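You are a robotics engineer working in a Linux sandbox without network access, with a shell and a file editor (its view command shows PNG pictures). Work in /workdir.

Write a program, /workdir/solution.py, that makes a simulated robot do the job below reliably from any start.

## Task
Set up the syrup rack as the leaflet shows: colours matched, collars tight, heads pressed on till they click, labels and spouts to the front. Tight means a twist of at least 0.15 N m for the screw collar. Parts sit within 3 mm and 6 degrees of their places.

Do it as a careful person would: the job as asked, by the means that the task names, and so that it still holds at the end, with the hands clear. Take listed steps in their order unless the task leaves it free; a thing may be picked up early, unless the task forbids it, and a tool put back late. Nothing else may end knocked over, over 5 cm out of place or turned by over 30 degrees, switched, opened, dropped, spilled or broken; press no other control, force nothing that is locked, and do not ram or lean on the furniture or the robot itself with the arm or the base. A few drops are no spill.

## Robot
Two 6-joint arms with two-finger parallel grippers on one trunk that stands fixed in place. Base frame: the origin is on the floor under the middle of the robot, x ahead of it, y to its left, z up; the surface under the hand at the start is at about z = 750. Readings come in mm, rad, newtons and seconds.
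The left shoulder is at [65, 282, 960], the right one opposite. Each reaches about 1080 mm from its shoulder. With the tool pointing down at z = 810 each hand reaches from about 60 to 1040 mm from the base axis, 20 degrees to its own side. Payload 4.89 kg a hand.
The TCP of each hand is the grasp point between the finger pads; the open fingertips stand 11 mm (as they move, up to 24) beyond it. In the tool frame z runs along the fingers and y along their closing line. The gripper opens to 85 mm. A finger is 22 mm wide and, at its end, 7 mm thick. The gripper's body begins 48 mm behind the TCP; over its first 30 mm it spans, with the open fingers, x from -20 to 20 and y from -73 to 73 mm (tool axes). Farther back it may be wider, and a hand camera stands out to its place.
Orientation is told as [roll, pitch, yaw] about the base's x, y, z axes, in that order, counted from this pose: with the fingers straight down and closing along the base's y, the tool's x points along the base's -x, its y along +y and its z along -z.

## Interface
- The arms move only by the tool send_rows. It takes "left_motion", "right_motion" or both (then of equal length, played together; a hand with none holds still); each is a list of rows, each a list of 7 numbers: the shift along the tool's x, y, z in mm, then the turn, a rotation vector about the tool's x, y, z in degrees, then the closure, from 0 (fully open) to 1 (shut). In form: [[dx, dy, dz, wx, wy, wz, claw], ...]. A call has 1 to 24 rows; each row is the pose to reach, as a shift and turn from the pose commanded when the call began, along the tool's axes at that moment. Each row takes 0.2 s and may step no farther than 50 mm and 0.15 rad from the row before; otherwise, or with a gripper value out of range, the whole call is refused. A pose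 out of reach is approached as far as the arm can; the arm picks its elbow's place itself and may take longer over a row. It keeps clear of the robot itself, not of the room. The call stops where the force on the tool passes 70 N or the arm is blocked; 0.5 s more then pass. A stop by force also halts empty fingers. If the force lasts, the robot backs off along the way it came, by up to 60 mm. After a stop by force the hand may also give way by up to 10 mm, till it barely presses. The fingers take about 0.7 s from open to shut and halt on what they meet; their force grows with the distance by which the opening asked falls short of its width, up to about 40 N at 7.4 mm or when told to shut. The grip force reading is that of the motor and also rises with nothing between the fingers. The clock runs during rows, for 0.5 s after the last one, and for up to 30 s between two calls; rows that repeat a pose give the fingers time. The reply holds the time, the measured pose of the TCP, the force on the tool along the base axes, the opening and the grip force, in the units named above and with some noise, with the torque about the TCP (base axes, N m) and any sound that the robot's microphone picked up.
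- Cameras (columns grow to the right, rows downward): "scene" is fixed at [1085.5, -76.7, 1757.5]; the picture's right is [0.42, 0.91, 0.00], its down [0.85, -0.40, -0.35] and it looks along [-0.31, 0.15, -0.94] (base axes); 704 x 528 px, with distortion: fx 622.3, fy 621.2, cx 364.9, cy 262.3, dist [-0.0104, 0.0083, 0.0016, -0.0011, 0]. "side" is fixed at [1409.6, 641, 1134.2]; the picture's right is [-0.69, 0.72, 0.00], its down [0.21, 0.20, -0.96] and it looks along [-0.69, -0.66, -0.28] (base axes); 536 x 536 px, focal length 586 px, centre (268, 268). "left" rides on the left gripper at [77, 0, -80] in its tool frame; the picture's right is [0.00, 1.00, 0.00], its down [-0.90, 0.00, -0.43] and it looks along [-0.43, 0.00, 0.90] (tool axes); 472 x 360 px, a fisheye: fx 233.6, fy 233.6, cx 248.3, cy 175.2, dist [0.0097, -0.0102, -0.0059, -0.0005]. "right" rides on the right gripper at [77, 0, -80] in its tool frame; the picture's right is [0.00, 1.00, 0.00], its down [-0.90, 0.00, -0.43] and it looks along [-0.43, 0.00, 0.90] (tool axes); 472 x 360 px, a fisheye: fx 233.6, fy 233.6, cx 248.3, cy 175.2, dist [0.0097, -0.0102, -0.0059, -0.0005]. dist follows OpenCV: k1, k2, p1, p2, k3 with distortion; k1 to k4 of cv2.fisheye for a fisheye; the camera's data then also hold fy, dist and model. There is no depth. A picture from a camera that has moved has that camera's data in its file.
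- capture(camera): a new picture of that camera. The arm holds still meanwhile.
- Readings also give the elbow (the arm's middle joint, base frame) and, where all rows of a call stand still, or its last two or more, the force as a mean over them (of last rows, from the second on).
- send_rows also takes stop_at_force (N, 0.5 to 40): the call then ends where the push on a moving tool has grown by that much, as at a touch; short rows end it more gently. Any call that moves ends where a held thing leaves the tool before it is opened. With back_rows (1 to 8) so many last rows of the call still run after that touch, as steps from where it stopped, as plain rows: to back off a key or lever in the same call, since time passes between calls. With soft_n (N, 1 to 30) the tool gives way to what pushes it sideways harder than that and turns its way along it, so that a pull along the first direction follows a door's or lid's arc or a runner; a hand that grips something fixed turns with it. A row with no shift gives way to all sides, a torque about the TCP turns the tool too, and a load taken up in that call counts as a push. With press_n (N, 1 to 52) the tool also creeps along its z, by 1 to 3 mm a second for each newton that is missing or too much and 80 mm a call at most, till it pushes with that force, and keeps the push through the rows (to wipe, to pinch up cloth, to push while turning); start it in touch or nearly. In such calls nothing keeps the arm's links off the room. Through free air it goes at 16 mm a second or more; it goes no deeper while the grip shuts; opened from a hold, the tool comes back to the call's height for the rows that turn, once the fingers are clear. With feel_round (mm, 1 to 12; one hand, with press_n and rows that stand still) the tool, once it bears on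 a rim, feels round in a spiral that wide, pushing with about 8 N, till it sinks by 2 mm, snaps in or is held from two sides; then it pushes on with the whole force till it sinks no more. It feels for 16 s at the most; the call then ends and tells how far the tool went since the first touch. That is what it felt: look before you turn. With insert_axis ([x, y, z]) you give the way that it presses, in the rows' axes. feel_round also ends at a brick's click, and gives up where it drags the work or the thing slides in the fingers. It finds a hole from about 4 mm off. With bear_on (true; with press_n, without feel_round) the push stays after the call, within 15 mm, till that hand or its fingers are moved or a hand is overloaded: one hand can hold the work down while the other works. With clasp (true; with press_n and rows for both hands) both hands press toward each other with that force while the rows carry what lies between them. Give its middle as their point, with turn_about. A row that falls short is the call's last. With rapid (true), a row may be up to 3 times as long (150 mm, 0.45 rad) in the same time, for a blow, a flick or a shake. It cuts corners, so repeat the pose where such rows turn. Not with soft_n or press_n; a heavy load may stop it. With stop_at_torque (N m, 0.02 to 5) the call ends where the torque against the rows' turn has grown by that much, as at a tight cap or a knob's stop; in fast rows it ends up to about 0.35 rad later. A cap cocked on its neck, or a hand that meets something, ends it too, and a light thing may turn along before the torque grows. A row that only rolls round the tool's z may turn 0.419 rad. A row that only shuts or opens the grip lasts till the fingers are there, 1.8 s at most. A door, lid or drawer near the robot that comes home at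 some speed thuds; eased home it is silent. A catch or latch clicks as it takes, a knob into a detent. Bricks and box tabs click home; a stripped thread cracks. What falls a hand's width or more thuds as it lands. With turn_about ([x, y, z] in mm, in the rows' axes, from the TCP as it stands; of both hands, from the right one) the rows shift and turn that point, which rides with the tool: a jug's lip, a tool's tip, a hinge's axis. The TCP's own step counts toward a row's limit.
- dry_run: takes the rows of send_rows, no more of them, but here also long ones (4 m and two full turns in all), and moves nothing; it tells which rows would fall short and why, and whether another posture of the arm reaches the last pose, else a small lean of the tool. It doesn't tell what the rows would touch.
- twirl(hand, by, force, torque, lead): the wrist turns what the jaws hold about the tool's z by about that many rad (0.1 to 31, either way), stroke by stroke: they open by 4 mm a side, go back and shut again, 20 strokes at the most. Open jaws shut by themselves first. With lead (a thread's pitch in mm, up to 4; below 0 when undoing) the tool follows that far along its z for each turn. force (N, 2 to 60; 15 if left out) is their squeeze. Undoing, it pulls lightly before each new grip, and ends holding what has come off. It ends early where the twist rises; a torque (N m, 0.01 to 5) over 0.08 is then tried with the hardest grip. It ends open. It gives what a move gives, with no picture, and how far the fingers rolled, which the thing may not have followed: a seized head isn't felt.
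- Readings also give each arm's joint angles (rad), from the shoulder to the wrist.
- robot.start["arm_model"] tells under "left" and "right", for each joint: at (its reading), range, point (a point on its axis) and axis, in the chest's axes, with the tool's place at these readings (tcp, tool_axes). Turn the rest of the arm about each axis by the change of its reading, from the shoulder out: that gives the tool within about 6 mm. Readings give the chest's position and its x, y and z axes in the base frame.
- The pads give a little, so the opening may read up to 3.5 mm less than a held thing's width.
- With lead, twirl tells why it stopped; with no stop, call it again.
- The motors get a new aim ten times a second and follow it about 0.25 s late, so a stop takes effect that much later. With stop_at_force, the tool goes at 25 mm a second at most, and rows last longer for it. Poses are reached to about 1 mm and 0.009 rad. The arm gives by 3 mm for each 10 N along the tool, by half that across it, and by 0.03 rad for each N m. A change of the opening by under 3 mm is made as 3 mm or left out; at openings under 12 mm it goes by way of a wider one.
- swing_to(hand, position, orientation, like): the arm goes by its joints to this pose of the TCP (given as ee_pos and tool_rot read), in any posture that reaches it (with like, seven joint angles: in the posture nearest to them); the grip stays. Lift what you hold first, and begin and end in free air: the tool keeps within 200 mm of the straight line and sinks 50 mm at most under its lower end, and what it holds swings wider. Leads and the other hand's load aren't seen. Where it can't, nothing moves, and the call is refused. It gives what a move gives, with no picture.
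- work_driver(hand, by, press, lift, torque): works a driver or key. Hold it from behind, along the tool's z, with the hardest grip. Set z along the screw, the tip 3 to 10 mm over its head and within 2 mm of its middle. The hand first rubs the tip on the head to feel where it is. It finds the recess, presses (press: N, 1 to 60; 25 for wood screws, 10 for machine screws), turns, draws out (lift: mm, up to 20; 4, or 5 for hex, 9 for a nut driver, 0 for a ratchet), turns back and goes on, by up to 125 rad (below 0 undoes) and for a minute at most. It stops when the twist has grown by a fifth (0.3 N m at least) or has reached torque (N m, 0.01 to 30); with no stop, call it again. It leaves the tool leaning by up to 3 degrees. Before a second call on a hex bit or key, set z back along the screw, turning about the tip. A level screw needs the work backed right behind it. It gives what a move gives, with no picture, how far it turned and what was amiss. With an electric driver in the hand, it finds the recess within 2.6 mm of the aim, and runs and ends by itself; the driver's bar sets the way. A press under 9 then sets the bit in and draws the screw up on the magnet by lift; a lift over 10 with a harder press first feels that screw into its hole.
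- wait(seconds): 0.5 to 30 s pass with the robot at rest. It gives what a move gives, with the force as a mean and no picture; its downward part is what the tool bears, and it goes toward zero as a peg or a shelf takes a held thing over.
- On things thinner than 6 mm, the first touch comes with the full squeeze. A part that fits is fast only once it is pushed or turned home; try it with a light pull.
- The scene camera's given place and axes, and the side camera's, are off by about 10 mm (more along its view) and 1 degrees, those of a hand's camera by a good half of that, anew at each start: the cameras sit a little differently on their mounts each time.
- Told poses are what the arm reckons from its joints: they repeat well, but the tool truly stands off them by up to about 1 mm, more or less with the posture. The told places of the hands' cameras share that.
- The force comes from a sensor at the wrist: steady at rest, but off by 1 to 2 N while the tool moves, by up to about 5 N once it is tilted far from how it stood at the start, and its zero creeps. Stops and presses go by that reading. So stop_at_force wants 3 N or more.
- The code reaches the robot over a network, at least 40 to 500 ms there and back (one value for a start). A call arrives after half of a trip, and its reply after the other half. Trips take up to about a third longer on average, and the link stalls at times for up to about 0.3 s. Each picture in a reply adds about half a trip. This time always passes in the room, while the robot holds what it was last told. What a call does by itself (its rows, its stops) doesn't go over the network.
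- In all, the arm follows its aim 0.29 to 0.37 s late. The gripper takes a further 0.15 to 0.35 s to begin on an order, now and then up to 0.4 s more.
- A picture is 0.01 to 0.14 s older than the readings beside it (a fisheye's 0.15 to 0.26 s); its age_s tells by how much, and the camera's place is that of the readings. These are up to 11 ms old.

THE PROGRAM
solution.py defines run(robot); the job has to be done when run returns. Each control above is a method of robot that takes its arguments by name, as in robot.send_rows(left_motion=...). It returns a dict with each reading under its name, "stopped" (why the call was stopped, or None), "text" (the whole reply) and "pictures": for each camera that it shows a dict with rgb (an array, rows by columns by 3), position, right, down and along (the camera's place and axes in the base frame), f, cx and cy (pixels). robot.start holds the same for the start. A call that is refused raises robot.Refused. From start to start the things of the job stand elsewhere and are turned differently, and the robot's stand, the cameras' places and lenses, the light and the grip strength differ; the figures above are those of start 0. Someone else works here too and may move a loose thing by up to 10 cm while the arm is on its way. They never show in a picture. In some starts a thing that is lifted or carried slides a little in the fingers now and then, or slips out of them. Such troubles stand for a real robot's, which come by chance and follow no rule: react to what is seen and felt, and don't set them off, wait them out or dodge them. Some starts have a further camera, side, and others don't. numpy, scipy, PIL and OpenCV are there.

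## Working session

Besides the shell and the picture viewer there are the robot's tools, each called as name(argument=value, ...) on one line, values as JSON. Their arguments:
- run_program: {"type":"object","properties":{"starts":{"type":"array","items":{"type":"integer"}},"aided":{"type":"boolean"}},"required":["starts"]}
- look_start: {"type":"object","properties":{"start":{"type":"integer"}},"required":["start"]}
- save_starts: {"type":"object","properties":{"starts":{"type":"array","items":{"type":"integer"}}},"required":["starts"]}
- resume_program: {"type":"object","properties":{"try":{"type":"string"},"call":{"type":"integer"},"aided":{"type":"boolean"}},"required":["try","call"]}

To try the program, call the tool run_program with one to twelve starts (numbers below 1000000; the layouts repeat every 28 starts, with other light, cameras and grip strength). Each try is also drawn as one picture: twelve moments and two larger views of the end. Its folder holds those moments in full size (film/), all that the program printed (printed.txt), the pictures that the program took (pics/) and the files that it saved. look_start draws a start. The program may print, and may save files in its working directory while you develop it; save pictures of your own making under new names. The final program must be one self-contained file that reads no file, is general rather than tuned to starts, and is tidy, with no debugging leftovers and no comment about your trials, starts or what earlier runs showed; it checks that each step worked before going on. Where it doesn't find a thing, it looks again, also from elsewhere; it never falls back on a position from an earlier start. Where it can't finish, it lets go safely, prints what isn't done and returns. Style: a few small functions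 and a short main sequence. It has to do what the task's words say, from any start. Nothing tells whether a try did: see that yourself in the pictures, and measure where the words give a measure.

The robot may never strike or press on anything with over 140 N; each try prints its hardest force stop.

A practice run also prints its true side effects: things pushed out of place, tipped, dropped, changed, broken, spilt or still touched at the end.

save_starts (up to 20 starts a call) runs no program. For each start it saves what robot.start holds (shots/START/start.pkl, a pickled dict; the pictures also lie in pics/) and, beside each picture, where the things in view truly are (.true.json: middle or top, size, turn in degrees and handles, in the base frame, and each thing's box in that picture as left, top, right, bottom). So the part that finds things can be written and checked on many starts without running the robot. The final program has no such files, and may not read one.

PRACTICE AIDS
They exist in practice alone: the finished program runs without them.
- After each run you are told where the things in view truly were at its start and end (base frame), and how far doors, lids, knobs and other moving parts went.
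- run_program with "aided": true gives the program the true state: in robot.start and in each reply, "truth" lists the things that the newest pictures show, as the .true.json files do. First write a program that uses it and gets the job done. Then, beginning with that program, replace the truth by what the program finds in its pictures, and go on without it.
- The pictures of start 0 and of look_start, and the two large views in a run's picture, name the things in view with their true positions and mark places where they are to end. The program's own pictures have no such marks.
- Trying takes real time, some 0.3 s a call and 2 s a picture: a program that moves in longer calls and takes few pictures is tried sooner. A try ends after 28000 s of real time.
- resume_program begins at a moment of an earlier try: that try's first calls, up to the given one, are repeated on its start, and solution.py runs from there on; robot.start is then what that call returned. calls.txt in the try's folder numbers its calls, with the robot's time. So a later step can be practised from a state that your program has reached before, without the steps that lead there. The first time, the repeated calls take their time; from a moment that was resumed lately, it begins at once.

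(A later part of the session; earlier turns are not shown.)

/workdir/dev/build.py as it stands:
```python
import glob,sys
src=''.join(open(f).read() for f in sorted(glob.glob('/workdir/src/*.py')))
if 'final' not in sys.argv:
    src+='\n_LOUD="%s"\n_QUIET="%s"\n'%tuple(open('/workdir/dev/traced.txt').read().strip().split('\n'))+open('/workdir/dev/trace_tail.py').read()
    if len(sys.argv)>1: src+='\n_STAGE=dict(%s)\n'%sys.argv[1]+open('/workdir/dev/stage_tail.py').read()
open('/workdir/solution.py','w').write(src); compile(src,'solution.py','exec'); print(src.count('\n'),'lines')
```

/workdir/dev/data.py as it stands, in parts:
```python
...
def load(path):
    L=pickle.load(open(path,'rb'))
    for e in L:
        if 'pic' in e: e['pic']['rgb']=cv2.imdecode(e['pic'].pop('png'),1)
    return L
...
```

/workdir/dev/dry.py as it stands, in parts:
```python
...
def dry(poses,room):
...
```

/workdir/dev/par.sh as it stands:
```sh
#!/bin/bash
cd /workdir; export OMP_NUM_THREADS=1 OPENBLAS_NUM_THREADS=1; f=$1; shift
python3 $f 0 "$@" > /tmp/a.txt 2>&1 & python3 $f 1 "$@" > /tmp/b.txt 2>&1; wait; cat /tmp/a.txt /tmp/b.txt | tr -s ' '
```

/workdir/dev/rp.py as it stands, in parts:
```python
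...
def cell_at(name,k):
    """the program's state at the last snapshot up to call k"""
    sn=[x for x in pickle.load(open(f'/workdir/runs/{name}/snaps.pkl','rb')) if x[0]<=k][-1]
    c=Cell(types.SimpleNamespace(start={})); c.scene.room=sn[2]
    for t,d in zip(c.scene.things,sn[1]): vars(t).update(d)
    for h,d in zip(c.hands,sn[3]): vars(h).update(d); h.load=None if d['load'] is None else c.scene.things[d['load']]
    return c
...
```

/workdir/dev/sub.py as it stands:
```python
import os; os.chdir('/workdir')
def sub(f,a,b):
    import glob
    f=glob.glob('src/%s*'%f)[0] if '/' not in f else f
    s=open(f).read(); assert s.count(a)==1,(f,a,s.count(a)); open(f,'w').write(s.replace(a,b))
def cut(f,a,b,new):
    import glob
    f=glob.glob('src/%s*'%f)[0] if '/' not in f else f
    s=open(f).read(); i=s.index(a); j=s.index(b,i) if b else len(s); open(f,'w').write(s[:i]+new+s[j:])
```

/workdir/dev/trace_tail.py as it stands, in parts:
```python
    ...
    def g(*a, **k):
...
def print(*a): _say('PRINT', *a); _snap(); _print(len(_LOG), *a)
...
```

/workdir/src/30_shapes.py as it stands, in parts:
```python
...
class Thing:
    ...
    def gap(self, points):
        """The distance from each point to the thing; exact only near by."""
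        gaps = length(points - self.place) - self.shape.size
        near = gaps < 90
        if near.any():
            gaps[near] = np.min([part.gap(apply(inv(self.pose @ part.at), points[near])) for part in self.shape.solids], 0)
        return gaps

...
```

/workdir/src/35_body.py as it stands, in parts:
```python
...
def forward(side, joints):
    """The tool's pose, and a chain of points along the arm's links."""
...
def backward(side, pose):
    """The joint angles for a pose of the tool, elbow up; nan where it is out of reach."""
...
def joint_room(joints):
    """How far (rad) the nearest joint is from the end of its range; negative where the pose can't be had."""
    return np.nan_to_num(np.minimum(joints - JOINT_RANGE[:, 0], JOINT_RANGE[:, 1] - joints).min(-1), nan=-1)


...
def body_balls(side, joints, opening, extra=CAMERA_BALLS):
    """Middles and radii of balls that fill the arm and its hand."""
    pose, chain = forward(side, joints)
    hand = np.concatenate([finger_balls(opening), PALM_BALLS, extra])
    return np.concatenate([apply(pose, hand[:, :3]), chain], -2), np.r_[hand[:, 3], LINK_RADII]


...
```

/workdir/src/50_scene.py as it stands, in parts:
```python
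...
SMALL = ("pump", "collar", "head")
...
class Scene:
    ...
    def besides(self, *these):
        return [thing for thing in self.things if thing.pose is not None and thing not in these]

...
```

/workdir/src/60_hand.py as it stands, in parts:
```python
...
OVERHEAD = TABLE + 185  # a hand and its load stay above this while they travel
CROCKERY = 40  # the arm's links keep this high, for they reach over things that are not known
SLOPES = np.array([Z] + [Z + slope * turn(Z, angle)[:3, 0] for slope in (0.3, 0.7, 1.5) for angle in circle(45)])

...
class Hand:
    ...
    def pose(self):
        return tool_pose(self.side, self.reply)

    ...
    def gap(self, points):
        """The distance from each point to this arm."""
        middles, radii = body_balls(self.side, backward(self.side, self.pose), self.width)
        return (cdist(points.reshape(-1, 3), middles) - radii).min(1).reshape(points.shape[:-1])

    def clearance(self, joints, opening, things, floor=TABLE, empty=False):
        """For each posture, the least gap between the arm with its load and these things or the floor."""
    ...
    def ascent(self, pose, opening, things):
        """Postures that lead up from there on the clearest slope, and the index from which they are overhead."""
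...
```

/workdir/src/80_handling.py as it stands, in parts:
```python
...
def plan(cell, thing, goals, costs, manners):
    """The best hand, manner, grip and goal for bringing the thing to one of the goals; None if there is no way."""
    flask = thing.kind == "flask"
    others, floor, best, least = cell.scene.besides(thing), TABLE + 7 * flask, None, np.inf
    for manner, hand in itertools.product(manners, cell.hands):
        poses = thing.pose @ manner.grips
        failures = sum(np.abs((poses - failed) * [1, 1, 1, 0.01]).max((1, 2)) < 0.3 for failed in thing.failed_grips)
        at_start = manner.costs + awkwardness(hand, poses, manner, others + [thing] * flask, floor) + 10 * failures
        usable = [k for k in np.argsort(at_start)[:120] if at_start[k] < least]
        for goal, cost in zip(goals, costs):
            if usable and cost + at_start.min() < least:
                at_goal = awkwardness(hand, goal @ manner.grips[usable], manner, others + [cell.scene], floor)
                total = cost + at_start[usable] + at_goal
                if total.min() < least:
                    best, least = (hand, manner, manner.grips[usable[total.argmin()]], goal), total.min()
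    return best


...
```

```bash
cd /workdir && cat > /tmp/e.py <<'EOF'
exec(open('/workdir/dev/sub.py').read())
sub('80','''        for goal, cost in zip(goals, costs):
            if usable and cost''','''        if usable and thing.kind in SMALL:  # it may lie next to something that has no part in the job
            gaps = hand.clearance(backward(hand.side, poses[usable]), manner.opening, [cell.scene], empty=True)
            at_start[usable] += np.maximum(-gaps, 0) / 2
        for goal, cost in zip(goals, costs):
            if usable and cost''')
EOF
python3 /tmp/e.py; dev/par.sh dev/dry.py | cut -c1-260
```

```text
0 | 8s | rows | 2305 | rack | 72.0 | r:orange_flask 20>60 | r:rack 0>0 | l:cream_pump 10>10
2 | 11s | rows | 2124 | rack | 54.0 | r:rack 0>0
4 | 8s | rows | 2103 | rack | 51.0 | r:rack 0>0 | PRINT Setback: the right hand has no clear way. | r:orange_head 10>10 | l:orange_head 20>20 | l:green_head 20>20
6 | 10s | rows | 2142 | rack | 0.0 | l:orange_pump 10>10 | l:cream_head 10>10 | PRINT Setback: the right hand has no clear way.
8 | 12s | rows | 2188 | rack | 45.0 | r:rack 0>0
10 | 11s | rows | 2351 | rack | 116.0 | r:cream_flask 9>15 | r:green_flask 31>60 | l:rack 0>0 | r:orange_flask 15>15
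12 | 12s | rows | 2380 | rack | 0.0 | r:cream_flask 45>45 | r:green_flask 46>45 | r:cream_flask 15>15
14 | 9s | rows | 2416 | rack | 0.0 | l:cream_flask 32>45 | r:orange_flask 6>30 | r:green_flask 47>45
16 | 5s | rows | 2038 | rack | 0.0 | l:cream_head 30>30
20 | 7s | rows | 2135 | rack | 43.0 | r:rack 0>0 | l:cream_pump 10>10 | l:cream_head 20>20
22 | 8s | rows | 2369 | rack | 34.0 | r:orange_flask 46>45 | l:green_flask 31>30 | r:rack 0>0 | r:cream_flask 15>15 | l:collar 10>10 | l:green_head 20>20
25 | 8s | rows | 2271 | rack | 23.0 | r:orange_flask 45>45 | r:rack 0>0 | l:green_head 10>10
27 | 6s | rows | 2118 | rack | 0.0 | r:orange_flask 22>60
1 | 6s | rows | 2050 | rack | 0.0 | r:orange_flask 5>0
3 | 8s | rows | 2368 | rack | 40.0 | r:orange_flask 47>45 | r:green_flask 47>45 | r:rack 0>0 | l:cream_pump 10>10 | l:orange_pump 10>10 | l:green_head 10>10
5 | 9s | rows | 2042 | rack | 0.0 | l:green_head 30>30
7 | 6s | rows | 2199 | rack | 45.0 | r:green_flask 46>45 | r:rack 0>0
9 | 5s | rows | 1995 | rack | 0.0
11 | 7s | rows | 2252 | rack | 0.0 | r:orange_flask 12>0 | r:green_flask 31>60 | l:cream_head 20>20
13 | 7s | rows | 2201 | rack | 23.0 | r:rack 0>0 | l:cream_pump 10>10 | l:cream_head 20>20 | l:green_head 10>10
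15 | 7s | rows | 2160 | rack | 0.0 | r:cream_flask 37>30
19 | 6s | rows | 2242 | rack | 0.0 | r:green_flask 10>90 ANY LYING | r:green_flask 31>60 ANY | l:green_head 20>20
21 | 8s | rows | 2201 | rack | 11.0 | r:green_flask 47>45 | r:rack 0>0 | l:cream_pump 10>10
23 | 13s | rows | 2565 | rack | 36.0 | r:cream_flask 34>60 ANY | r:orange_flask 33>45 | l:rack 0>0
26 | 10s | rows | 2123 | rack | 36.0 | r:orange_flask 15>75 | r:rack 0>0 | r:green_flask 15>15 | l:cream_pump 10>10 | l:cream_head 10>10
```

```bash
cd /workdir && cat > dev/t35.py <<'EOF'
import sys; a=sys.argv; sys.argv=a[:1]; __name__='x'
exec(open('/workdir/dev/dry.py').read())
_r=Hand.route
def route(h,pose):
    try: return _r(h,pose)
    except Trouble:
        things,opening=[h.other,*h.scene.besides(h.load)],h.width if h.load else h.opening
        (up,first),(down,last)=(h.ascent(end,opening,things) for end in (h.pose,pose))
        print('from',h.pose[:3,3],'to',pose[:3,3],h.load,len(up),first,len(down),last,'slopes',forward(h.side,up[1])[0][:3,3]-h.pose[:3,3],forward(h.side,down[1])[0][:3,3]-pose[:3,3])
        for more in range(0,16,3):
            u,d=up[:first+more+1],down[:last+more+1]
            ac=np.linspace(u[-1],d[-1],2+int(np.abs(u[-1]-d[-1]).max()/0.02)); g=h.clearance(ac,opening,things,OVERHEAD-50); k=g.argmin()
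            m,r=body_balls(h.side,ac[k],opening)
            print(more,g[[0,k,-1]],u[-1][:3],d[-1][:3],[(str(t)[:12],int((t.gap(m)-r).argmin()-len(r)),int((t.gap(m)-r).min())) for t in things if (t.gap(m)-r).min()<30],int((m[:,2]-r).min()-OVERHEAD+50))
        raise
Hand.route=route
for s in (4,6):
    poses,room=pickle.load(open(f'cache/found{s}.pkl','rb')); dry(poses,room)
EOF
python3 dev/t35.py
```

```text
from [ 420. -520. 1130.] to [753.06 104.79 865.5 ] None 25 0 11 7 slopes [ 0.  0. 15.] [ 0.  0. 15.]
0 [195.88  -2.67  32.94] [-0.64 -0.34  1.88] [0.49 1.05 0.41] [('leaflet', -14, -2)] 82
3 [209.13  -2.85  45.6 ] [-0.64 -0.33  1.76] [0.49 1.13 0.13] [('leaflet', -11, -2)] 149
6 [208.02  -0.35  45.6 ] [-0.64 -0.31  1.63] [0.49 1.13 0.13] [('leaflet', -14, 0)] 152
9 [206.27  -2.1   45.6 ] [-0.64 -0.28  1.49] [0.49 1.13 0.13] [('leaflet', -12, -2)] 154
12 [203.77  -2.45  45.6 ] [-0.64 -0.24  1.33] [0.49 1.13 0.13] [('leaflet', -12, -2)] 154
15 [200.33  -2.55  45.6 ] [-0.64 -0.18  1.16] [0.49 1.13 0.13] [('leaflet', -12, -2)] 154
Setback: the right hand has no clear way.
from [ 420. -520. 1130.] to [753.06 104.79 865.5 ] None 25 0 11 7 slopes [ 0.  0. 15.] [ 0.  0. 15.]
0 [195.88  -1.85  32.94] [-0.64 -0.34  1.88] [0.49 1.05 0.41] [('leaflet', -14, -1)] 84
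3 [209.13   0.23  45.6 ] [-0.64 -0.33  1.76] [0.49 1.13 0.13] [('leaflet', -14, 0)] 153
6 [208.02  -0.5   45.6 ] [-0.64 -0.31  1.63] [0.49 1.13 0.13] [('leaflet', -14, 0)] 152
9 [206.27  -1.74  45.6 ] [-0.64 -0.28  1.49] [0.49 1.13 0.13] [('leaflet', -13, -1)] 155
12 [203.77  -2.45  45.6 ] [-0.64 -0.24  1.33] [0.49 1.13 0.13] [('leaflet', -12, -2)] 154
15 [200.33  -1.98  45.6 ] [-0.64 -0.18  1.16] [0.49 1.13 0.13] [('leaflet', -13, -1)] 155
Setback: the right hand has no clear way.
from [ 420. -520. 1130.] to [762.82  91.71 864.07] None 25 0 12 7 slopes [ 0.  0. 15.] [-3.18  3.18 15.  ]
0 [195.88  -2.16  38.57] [-0.64 -0.34  1.88] [0.46 1.03 0.46] [('leaflet', -14, -2)] 74
3 [209.13  -2.64  30.87] [-0.64 -0.33  1.76] [0.48 1.06 0.29] [('leaflet', -13, -2)] 137
6 [208.02  -2.86  32.18] [-0.64 -0.31  1.63] [0.48 1.09 0.19] [('leaflet', -14, -2)] 148
9 [206.27  -2.05  32.18] [-0.64 -0.28  1.49] [0.48 1.09 0.19] [('leaflet', -13, -2)] 154
12 [203.77  -2.88  32.18] [-0.64 -0.24  1.33] [0.48 1.09 0.19] [('leaflet', -12, -2)] 152
15 [200.33  -1.89  32.18] [-0.64 -0.18  1.16] [0.48 1.09 0.19] [('leaflet', -13, -1)] 154
Setback: the right hand has no clear way.
from [ 420. -520. 1130.] to [729.93 162.36 865.5 ] None 25 0 14 7 slopes [ 0.  0. 15.] [ 0.  -4.5 15. ]
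0 [195.88  -2.05  60.14] [-0.64 -0.34  1.88] [0.53 1.04 0.43] [('leaflet', -13, -2)] 82
3 [209.13  -1.51  29.71] [-0.64 -0.33  1.76] [0.52 1.03 0.34] [('leaflet', -12, -1)] 127
6 [208.02  -2.62  45.28] [-0.64 -0.31  1.63] [0.51 1.07 0.13] [('leaflet', -12, -2)] 151
9 [206.27  -1.36  45.28] [-0.64 -0.28  1.49] [0.51 1.07 0.13] [('leaflet', -14, -1)] 146
12 [203.77  -2.19  45.28] [-0.64 -0.24  1.33] [0.51 1.07 0.13] [('leaflet', -14, -2)] 145
15 [200.33  -2.11  45.28] [-0.64 -0.18  1.16] [0.51 1.07 0.13] [('leaflet', -11, -2)] 148
Setback: the right hand has no clear way.
from [ 420. -520. 1130.] to [731.3  160.64 865.5 ] None 25 0 8 7 slopes [ 0.  0. 15.] [-3.18  3.18 15.  ]
0 [184.81  -2.77  39.93] [-0.64 -0.34  1.88] [0.6  1.2  0.11] [('leaflet', -14, -2)] 125
3 [209.65  -1.25  39.93] [-0.64 -0.33  1.76] [0.6  1.2  0.11] [('leaflet', -11, -1)] 140
6 [212.67  -2.06  39.93] [-0.64 -0.31  1.63] [0.6  1.2  0.11] [('leaflet', -14, -2)] 138
9 [210.64  -2.28  39.93] [-0.64 -0.28  1.49] [0.6  1.2  0.11] [('leaflet', -14, -2)] 141
12 [207.76  -2.91  39.93] [-0.64 -0.24  1.33] [0.6  1.2  0.11] [('leaflet', -11, -2)] 147
15 [203.81  -1.1   39.93] [-0.64 -0.18  1.16] [0.6  1.2  0.11] [('leaflet', -14, -1)] 144
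Setback: the right hand has no clear way.
```

```bash
cd /workdir && sed -i 's/near = gaps < 90/near = gaps < 120/' src/30_shapes.py && dev/par.sh dev/dry.py | cut -c1-260
```

```text
0 | 10s | rows | 2445 | rack | 72.0 | l:orange_flask 5>45 | r:rack 0>0 | l:cream_pump 10>10
2 | 14s | rows | 2124 | rack | 54.0 | r:rack 0>0
4 | 8s | rows | 2090 | rack | 51.0 | r:rack 0>0
6 | 11s | rows | 2163 | rack | 0.0 | l:orange_pump 10>10 | l:cream_head 10>10
8 | 14s | rows | 2188 | rack | 45.0 | r:rack 0>0
10 | 13s | rows | 2333 | rack | 116.0 | r:cream_flask 9>15 | r:green_flask 46>45 | l:rack 0>0 | r:orange_flask 15>15
12 | 14s | rows | 2393 | rack | 0.0 | r:cream_flask 45>45 | r:green_flask 46>45
14 | 10s | rows | 2451 | rack | 0.0 | r:cream_flask 32>45 | l:orange_flask 6>30 | r:green_flask 47>45
16 | 6s | rows | 2038 | rack | 0.0 | l:cream_head 30>30
20 | 8s | rows | 2135 | rack | 43.0 | r:rack 0>0 | l:cream_pump 10>10 | l:cream_head 20>20
22 | 9s | rows | 2359 | rack | 34.0 | r:orange_flask 46>45 | l:green_flask 31>30 | r:rack 0>0 | r:cream_flask 15>15 | l:green_head 20>20
25 | 9s | rows | 2256 | rack | 23.0 | r:orange_flask 45>45 | r:rack 0>0 | l:green_head 10>10
27 | 6s | rows | 2070 | rack | 0.0 | r:orange_flask 22>60
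1 | 7s | rows | 2050 | rack | 0.0 | r:orange_flask 5>0
3 | 9s | rows | 2390 | rack | 40.0 | r:orange_flask 47>45 | r:green_flask 47>45 | r:rack 0>0 | l:cream_pump 10>10 | l:orange_pump 10>10 | l:green_head 10>10
5 | 11s | rows | 2042 | rack | 0.0 | l:green_head 30>30
7 | 7s | rows | 2209 | rack | 45.0 | r:green_flask 46>45 | r:rack 0>0
9 | 6s | rows | 1995 | rack | 0.0
11 | 7s | rows | 2252 | rack | 0.0 | r:orange_flask 12>0 | r:green_flask 31>60 | l:cream_head 20>20
13 | 8s | rows | 2201 | rack | 23.0 | r:rack 0>0 | l:cream_pump 10>10 | l:cream_head 20>20 | l:green_head 10>10
15 | 8s | rows | 2180 | rack | 0.0 | r:cream_flask 37>30
19 | 7s | rows | 2239 | rack | 0.0 | r:green_flask 10>90 ANY LYING | r:green_flask 31>60 ANY | l:green_head 20>20
21 | 9s | rows | 2236 | rack | 11.0 | r:green_flask 47>45 | r:rack 0>0 | l:cream_pump 10>10
23 | 14s | rows | 2487 | rack | 36.0 | r:cream_flask 34>60 ANY | r:orange_flask 33>45 | r:rack 0>0
26 | 12s | rows | 2135 | rack | 36.0 | r:orange_flask 15>75 | r:rack 0>0 | l:cream_pump 10>10 | l:cream_head 10>10
```

```bash
cd /workdir && dev/par.sh dev/mc3.py all > /tmp/mc3.txt; grep -c ^OK /tmp/mc3.txt; grep -v ^OK /tmp/mc3.txt | cut -c1-250; grep -E 'gap|limit' /tmp/mc3.txt | cut -c1-250
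```

```text
108
FAIL 40 018130 105 cream pump tilt 88 board [-7. 17.] rack [ -19. -210.] 16s NOGRIP | l:PUSH pump [ 12. -21.] lean 12 (1s) r:orange_head 10>10 l:PUSH pump [49. 0.] lean 12 (1s) l:PUSH pump [ 12. -21.] lean 12 (2s)
FAIL 50 021128 117 cream pump tilt 93 board [-36. -23.] rack [-135. -232.] 20s NOGRIP | l:PUSH pump [24. 0.] lean 60 (3s) l:PUSH pump [23. -6.] lean 45 (3s) l:PUSH pump [49. 0.] lean 30 (2s) r:PUSH pump [12. 21.] lean 30 (1s) l:cream_head 30>30
FAIL 54 021140 166 cream pump tilt 83 board [-120. 31.] rack [-224. -240.] 51s NOGRIP | l:PUSH pump [-13. -47.] lean 30 (12s)
FAIL 98 0301109 733 green head tilt 177 board [-180. -81.] rack [ 57. -196.] 3s NOGRIP |
FAIL 71 021147 579 collar tilt 82 board [-192. -448.] rack [-134. 155.] 6s NOGRIP |
FAIL 85 0301102 356 collar tilt 180 board [-136. -151.] rack [148. 40.] 2s NOGRIP |
OK 88 0301104 1277 green head tilt 96 board [ -60. -101.] rack [ 77. -152.] 3s | l:green_head 34>90 ANY LYING gap 3 l:green_head 6>90 ANY LYING l:green_head 6>90 ANY LYING l:green_head 24>60 ANY
OK 110 0272001 0 orange head tilt 180 board [ -99. -126.] rack [129. -73.] 5s | r:PUSH rack [ 17. -63.] lean 12 (2s) r:orange_head 15>165 ANY LYING gap -6 r:orange_head 45>135 ANY LYING r:orange_head 39>45 ANY
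OK 21 018120 491 orange head tilt 176 board [-34. -89.] rack [ -46. -151.] 3s | l:orange_head 31>150 ANY LYING gap 2 l:orange_head 6>90 ANY LYING l:orange_head 24>60 ANY
```

```bash
cd /workdir && cp -r src backups/src_v10 && python3 dev/build.py final && cat > dev/t36.py <<'EOF'
exec(open('/workdir/dev/rp.py').read())
c=cell_at('032_start1205',562); h=c.hands[1]; print(h.load,h.pose[:3,3],h.pose[:3,2],h.width)
things=[h.other,*c.scene.besides(h.load)]
ALL=SLOPES
for n in (17,25):
    SLOPES=ALL[:n]; j,first=h.ascent(h.pose,h.width,things)
    print(n,'way',forward(h.side,j[1])[0][:3,3]-h.pose[:3,3],'gaps',h.clearance(j[:first+1],h.width,things).round())
EOF
python3 dev/t36.py
```

```text
1793 lines
orange head [660.9 238.4 813.5] [-0.77 -0.06 -0.63] 25.5
17 way [ 3.18  3.18 15.  ] gaps [18. 14.  6.  3. -5. -8. -4. 11. 26. 41. 46. 42.]
25 way [ 3.18  3.18 15.  ] gaps [18. 14.  6.  3. -5. -8. -4. 11. 26. 41. 46. 42.]
```

```bash
cd /workdir && cat >> dev/t36.py <<'EOF'
for s in ALL[[0,1,9,10,16,17,18,24]]:
    way=np.tile(h.pose,(32,1,1)); way[:,:3,3]+=s*np.arange(0,480,15)[:,None]; J=backward(h.side,way)
    ok=(joint_room(J)>-0.05); n=np.r_[ok,False].argmin()
    print(s,'sound',n,'overhead',(h.clearance(J[:n],h.width,[],OVERHEAD)>0).argmax(),h.clearance(J[:min(n,12)],h.width,things).round())
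EOF
python3 dev/t36.py
```

```text
orange head [660.9 238.4 813.5] [-0.77 -0.06 -0.63] 25.5
17 way [ 3.18  3.18 15.  ] gaps [18. 14.  6.  3. -5. -8. -4. 11. 26. 41. 46. 42.]
25 way [ 3.18  3.18 15.  ] gaps [18. 14.  6.  3. -5. -8. -4. 11. 26. 41. 46. 42.]
[0. 0. 1.] sound 19 overhead 11 [18. 11.  0. -4. -5. -8. -4. 11. 26. 41. 56. 65.]
[0.3 0.  1. ] sound 11 overhead 0 [18. 14.  8.  6. -2. -8. -3. 12. 28. 32. 20.]
[0.7 0.  1. ] sound 7 overhead 0 [18. 18. 19. 17. 14.  5. -5.]
[0.49 0.49 1.  ] sound 9 overhead 0 [18. 16. 14. 11.  4.  2. -1. 14. 27.]
[ 0.49 -0.49  1.  ] sound 8 overhead 0 [ 18.  16.  14.  11.   4.   2.  -1. -23.]
[1.5 0.  1. ] sound 4 overhead 0 [18. 27. 19. -9.]
[1.06 1.06 1.  ] sound 6 overhead 0 [18. 22. 29. 27. 22. 11.]
[ 1.06 -1.06  1.  ] sound 4 overhead 0 [18. 22. 22. -4.]
```

```bash
cd /workdir && sed -i 's/for slope in (0.3, 0.7, 1.5) for/for slope in (0.3, 0.7) for/' src/60_hand.py && rm -rf backups/src_v10 && cp -r src backups/src_v10 && python3 dev/build.py && grep -c STAGE solution.py
```

```text
1897 lines
0
```

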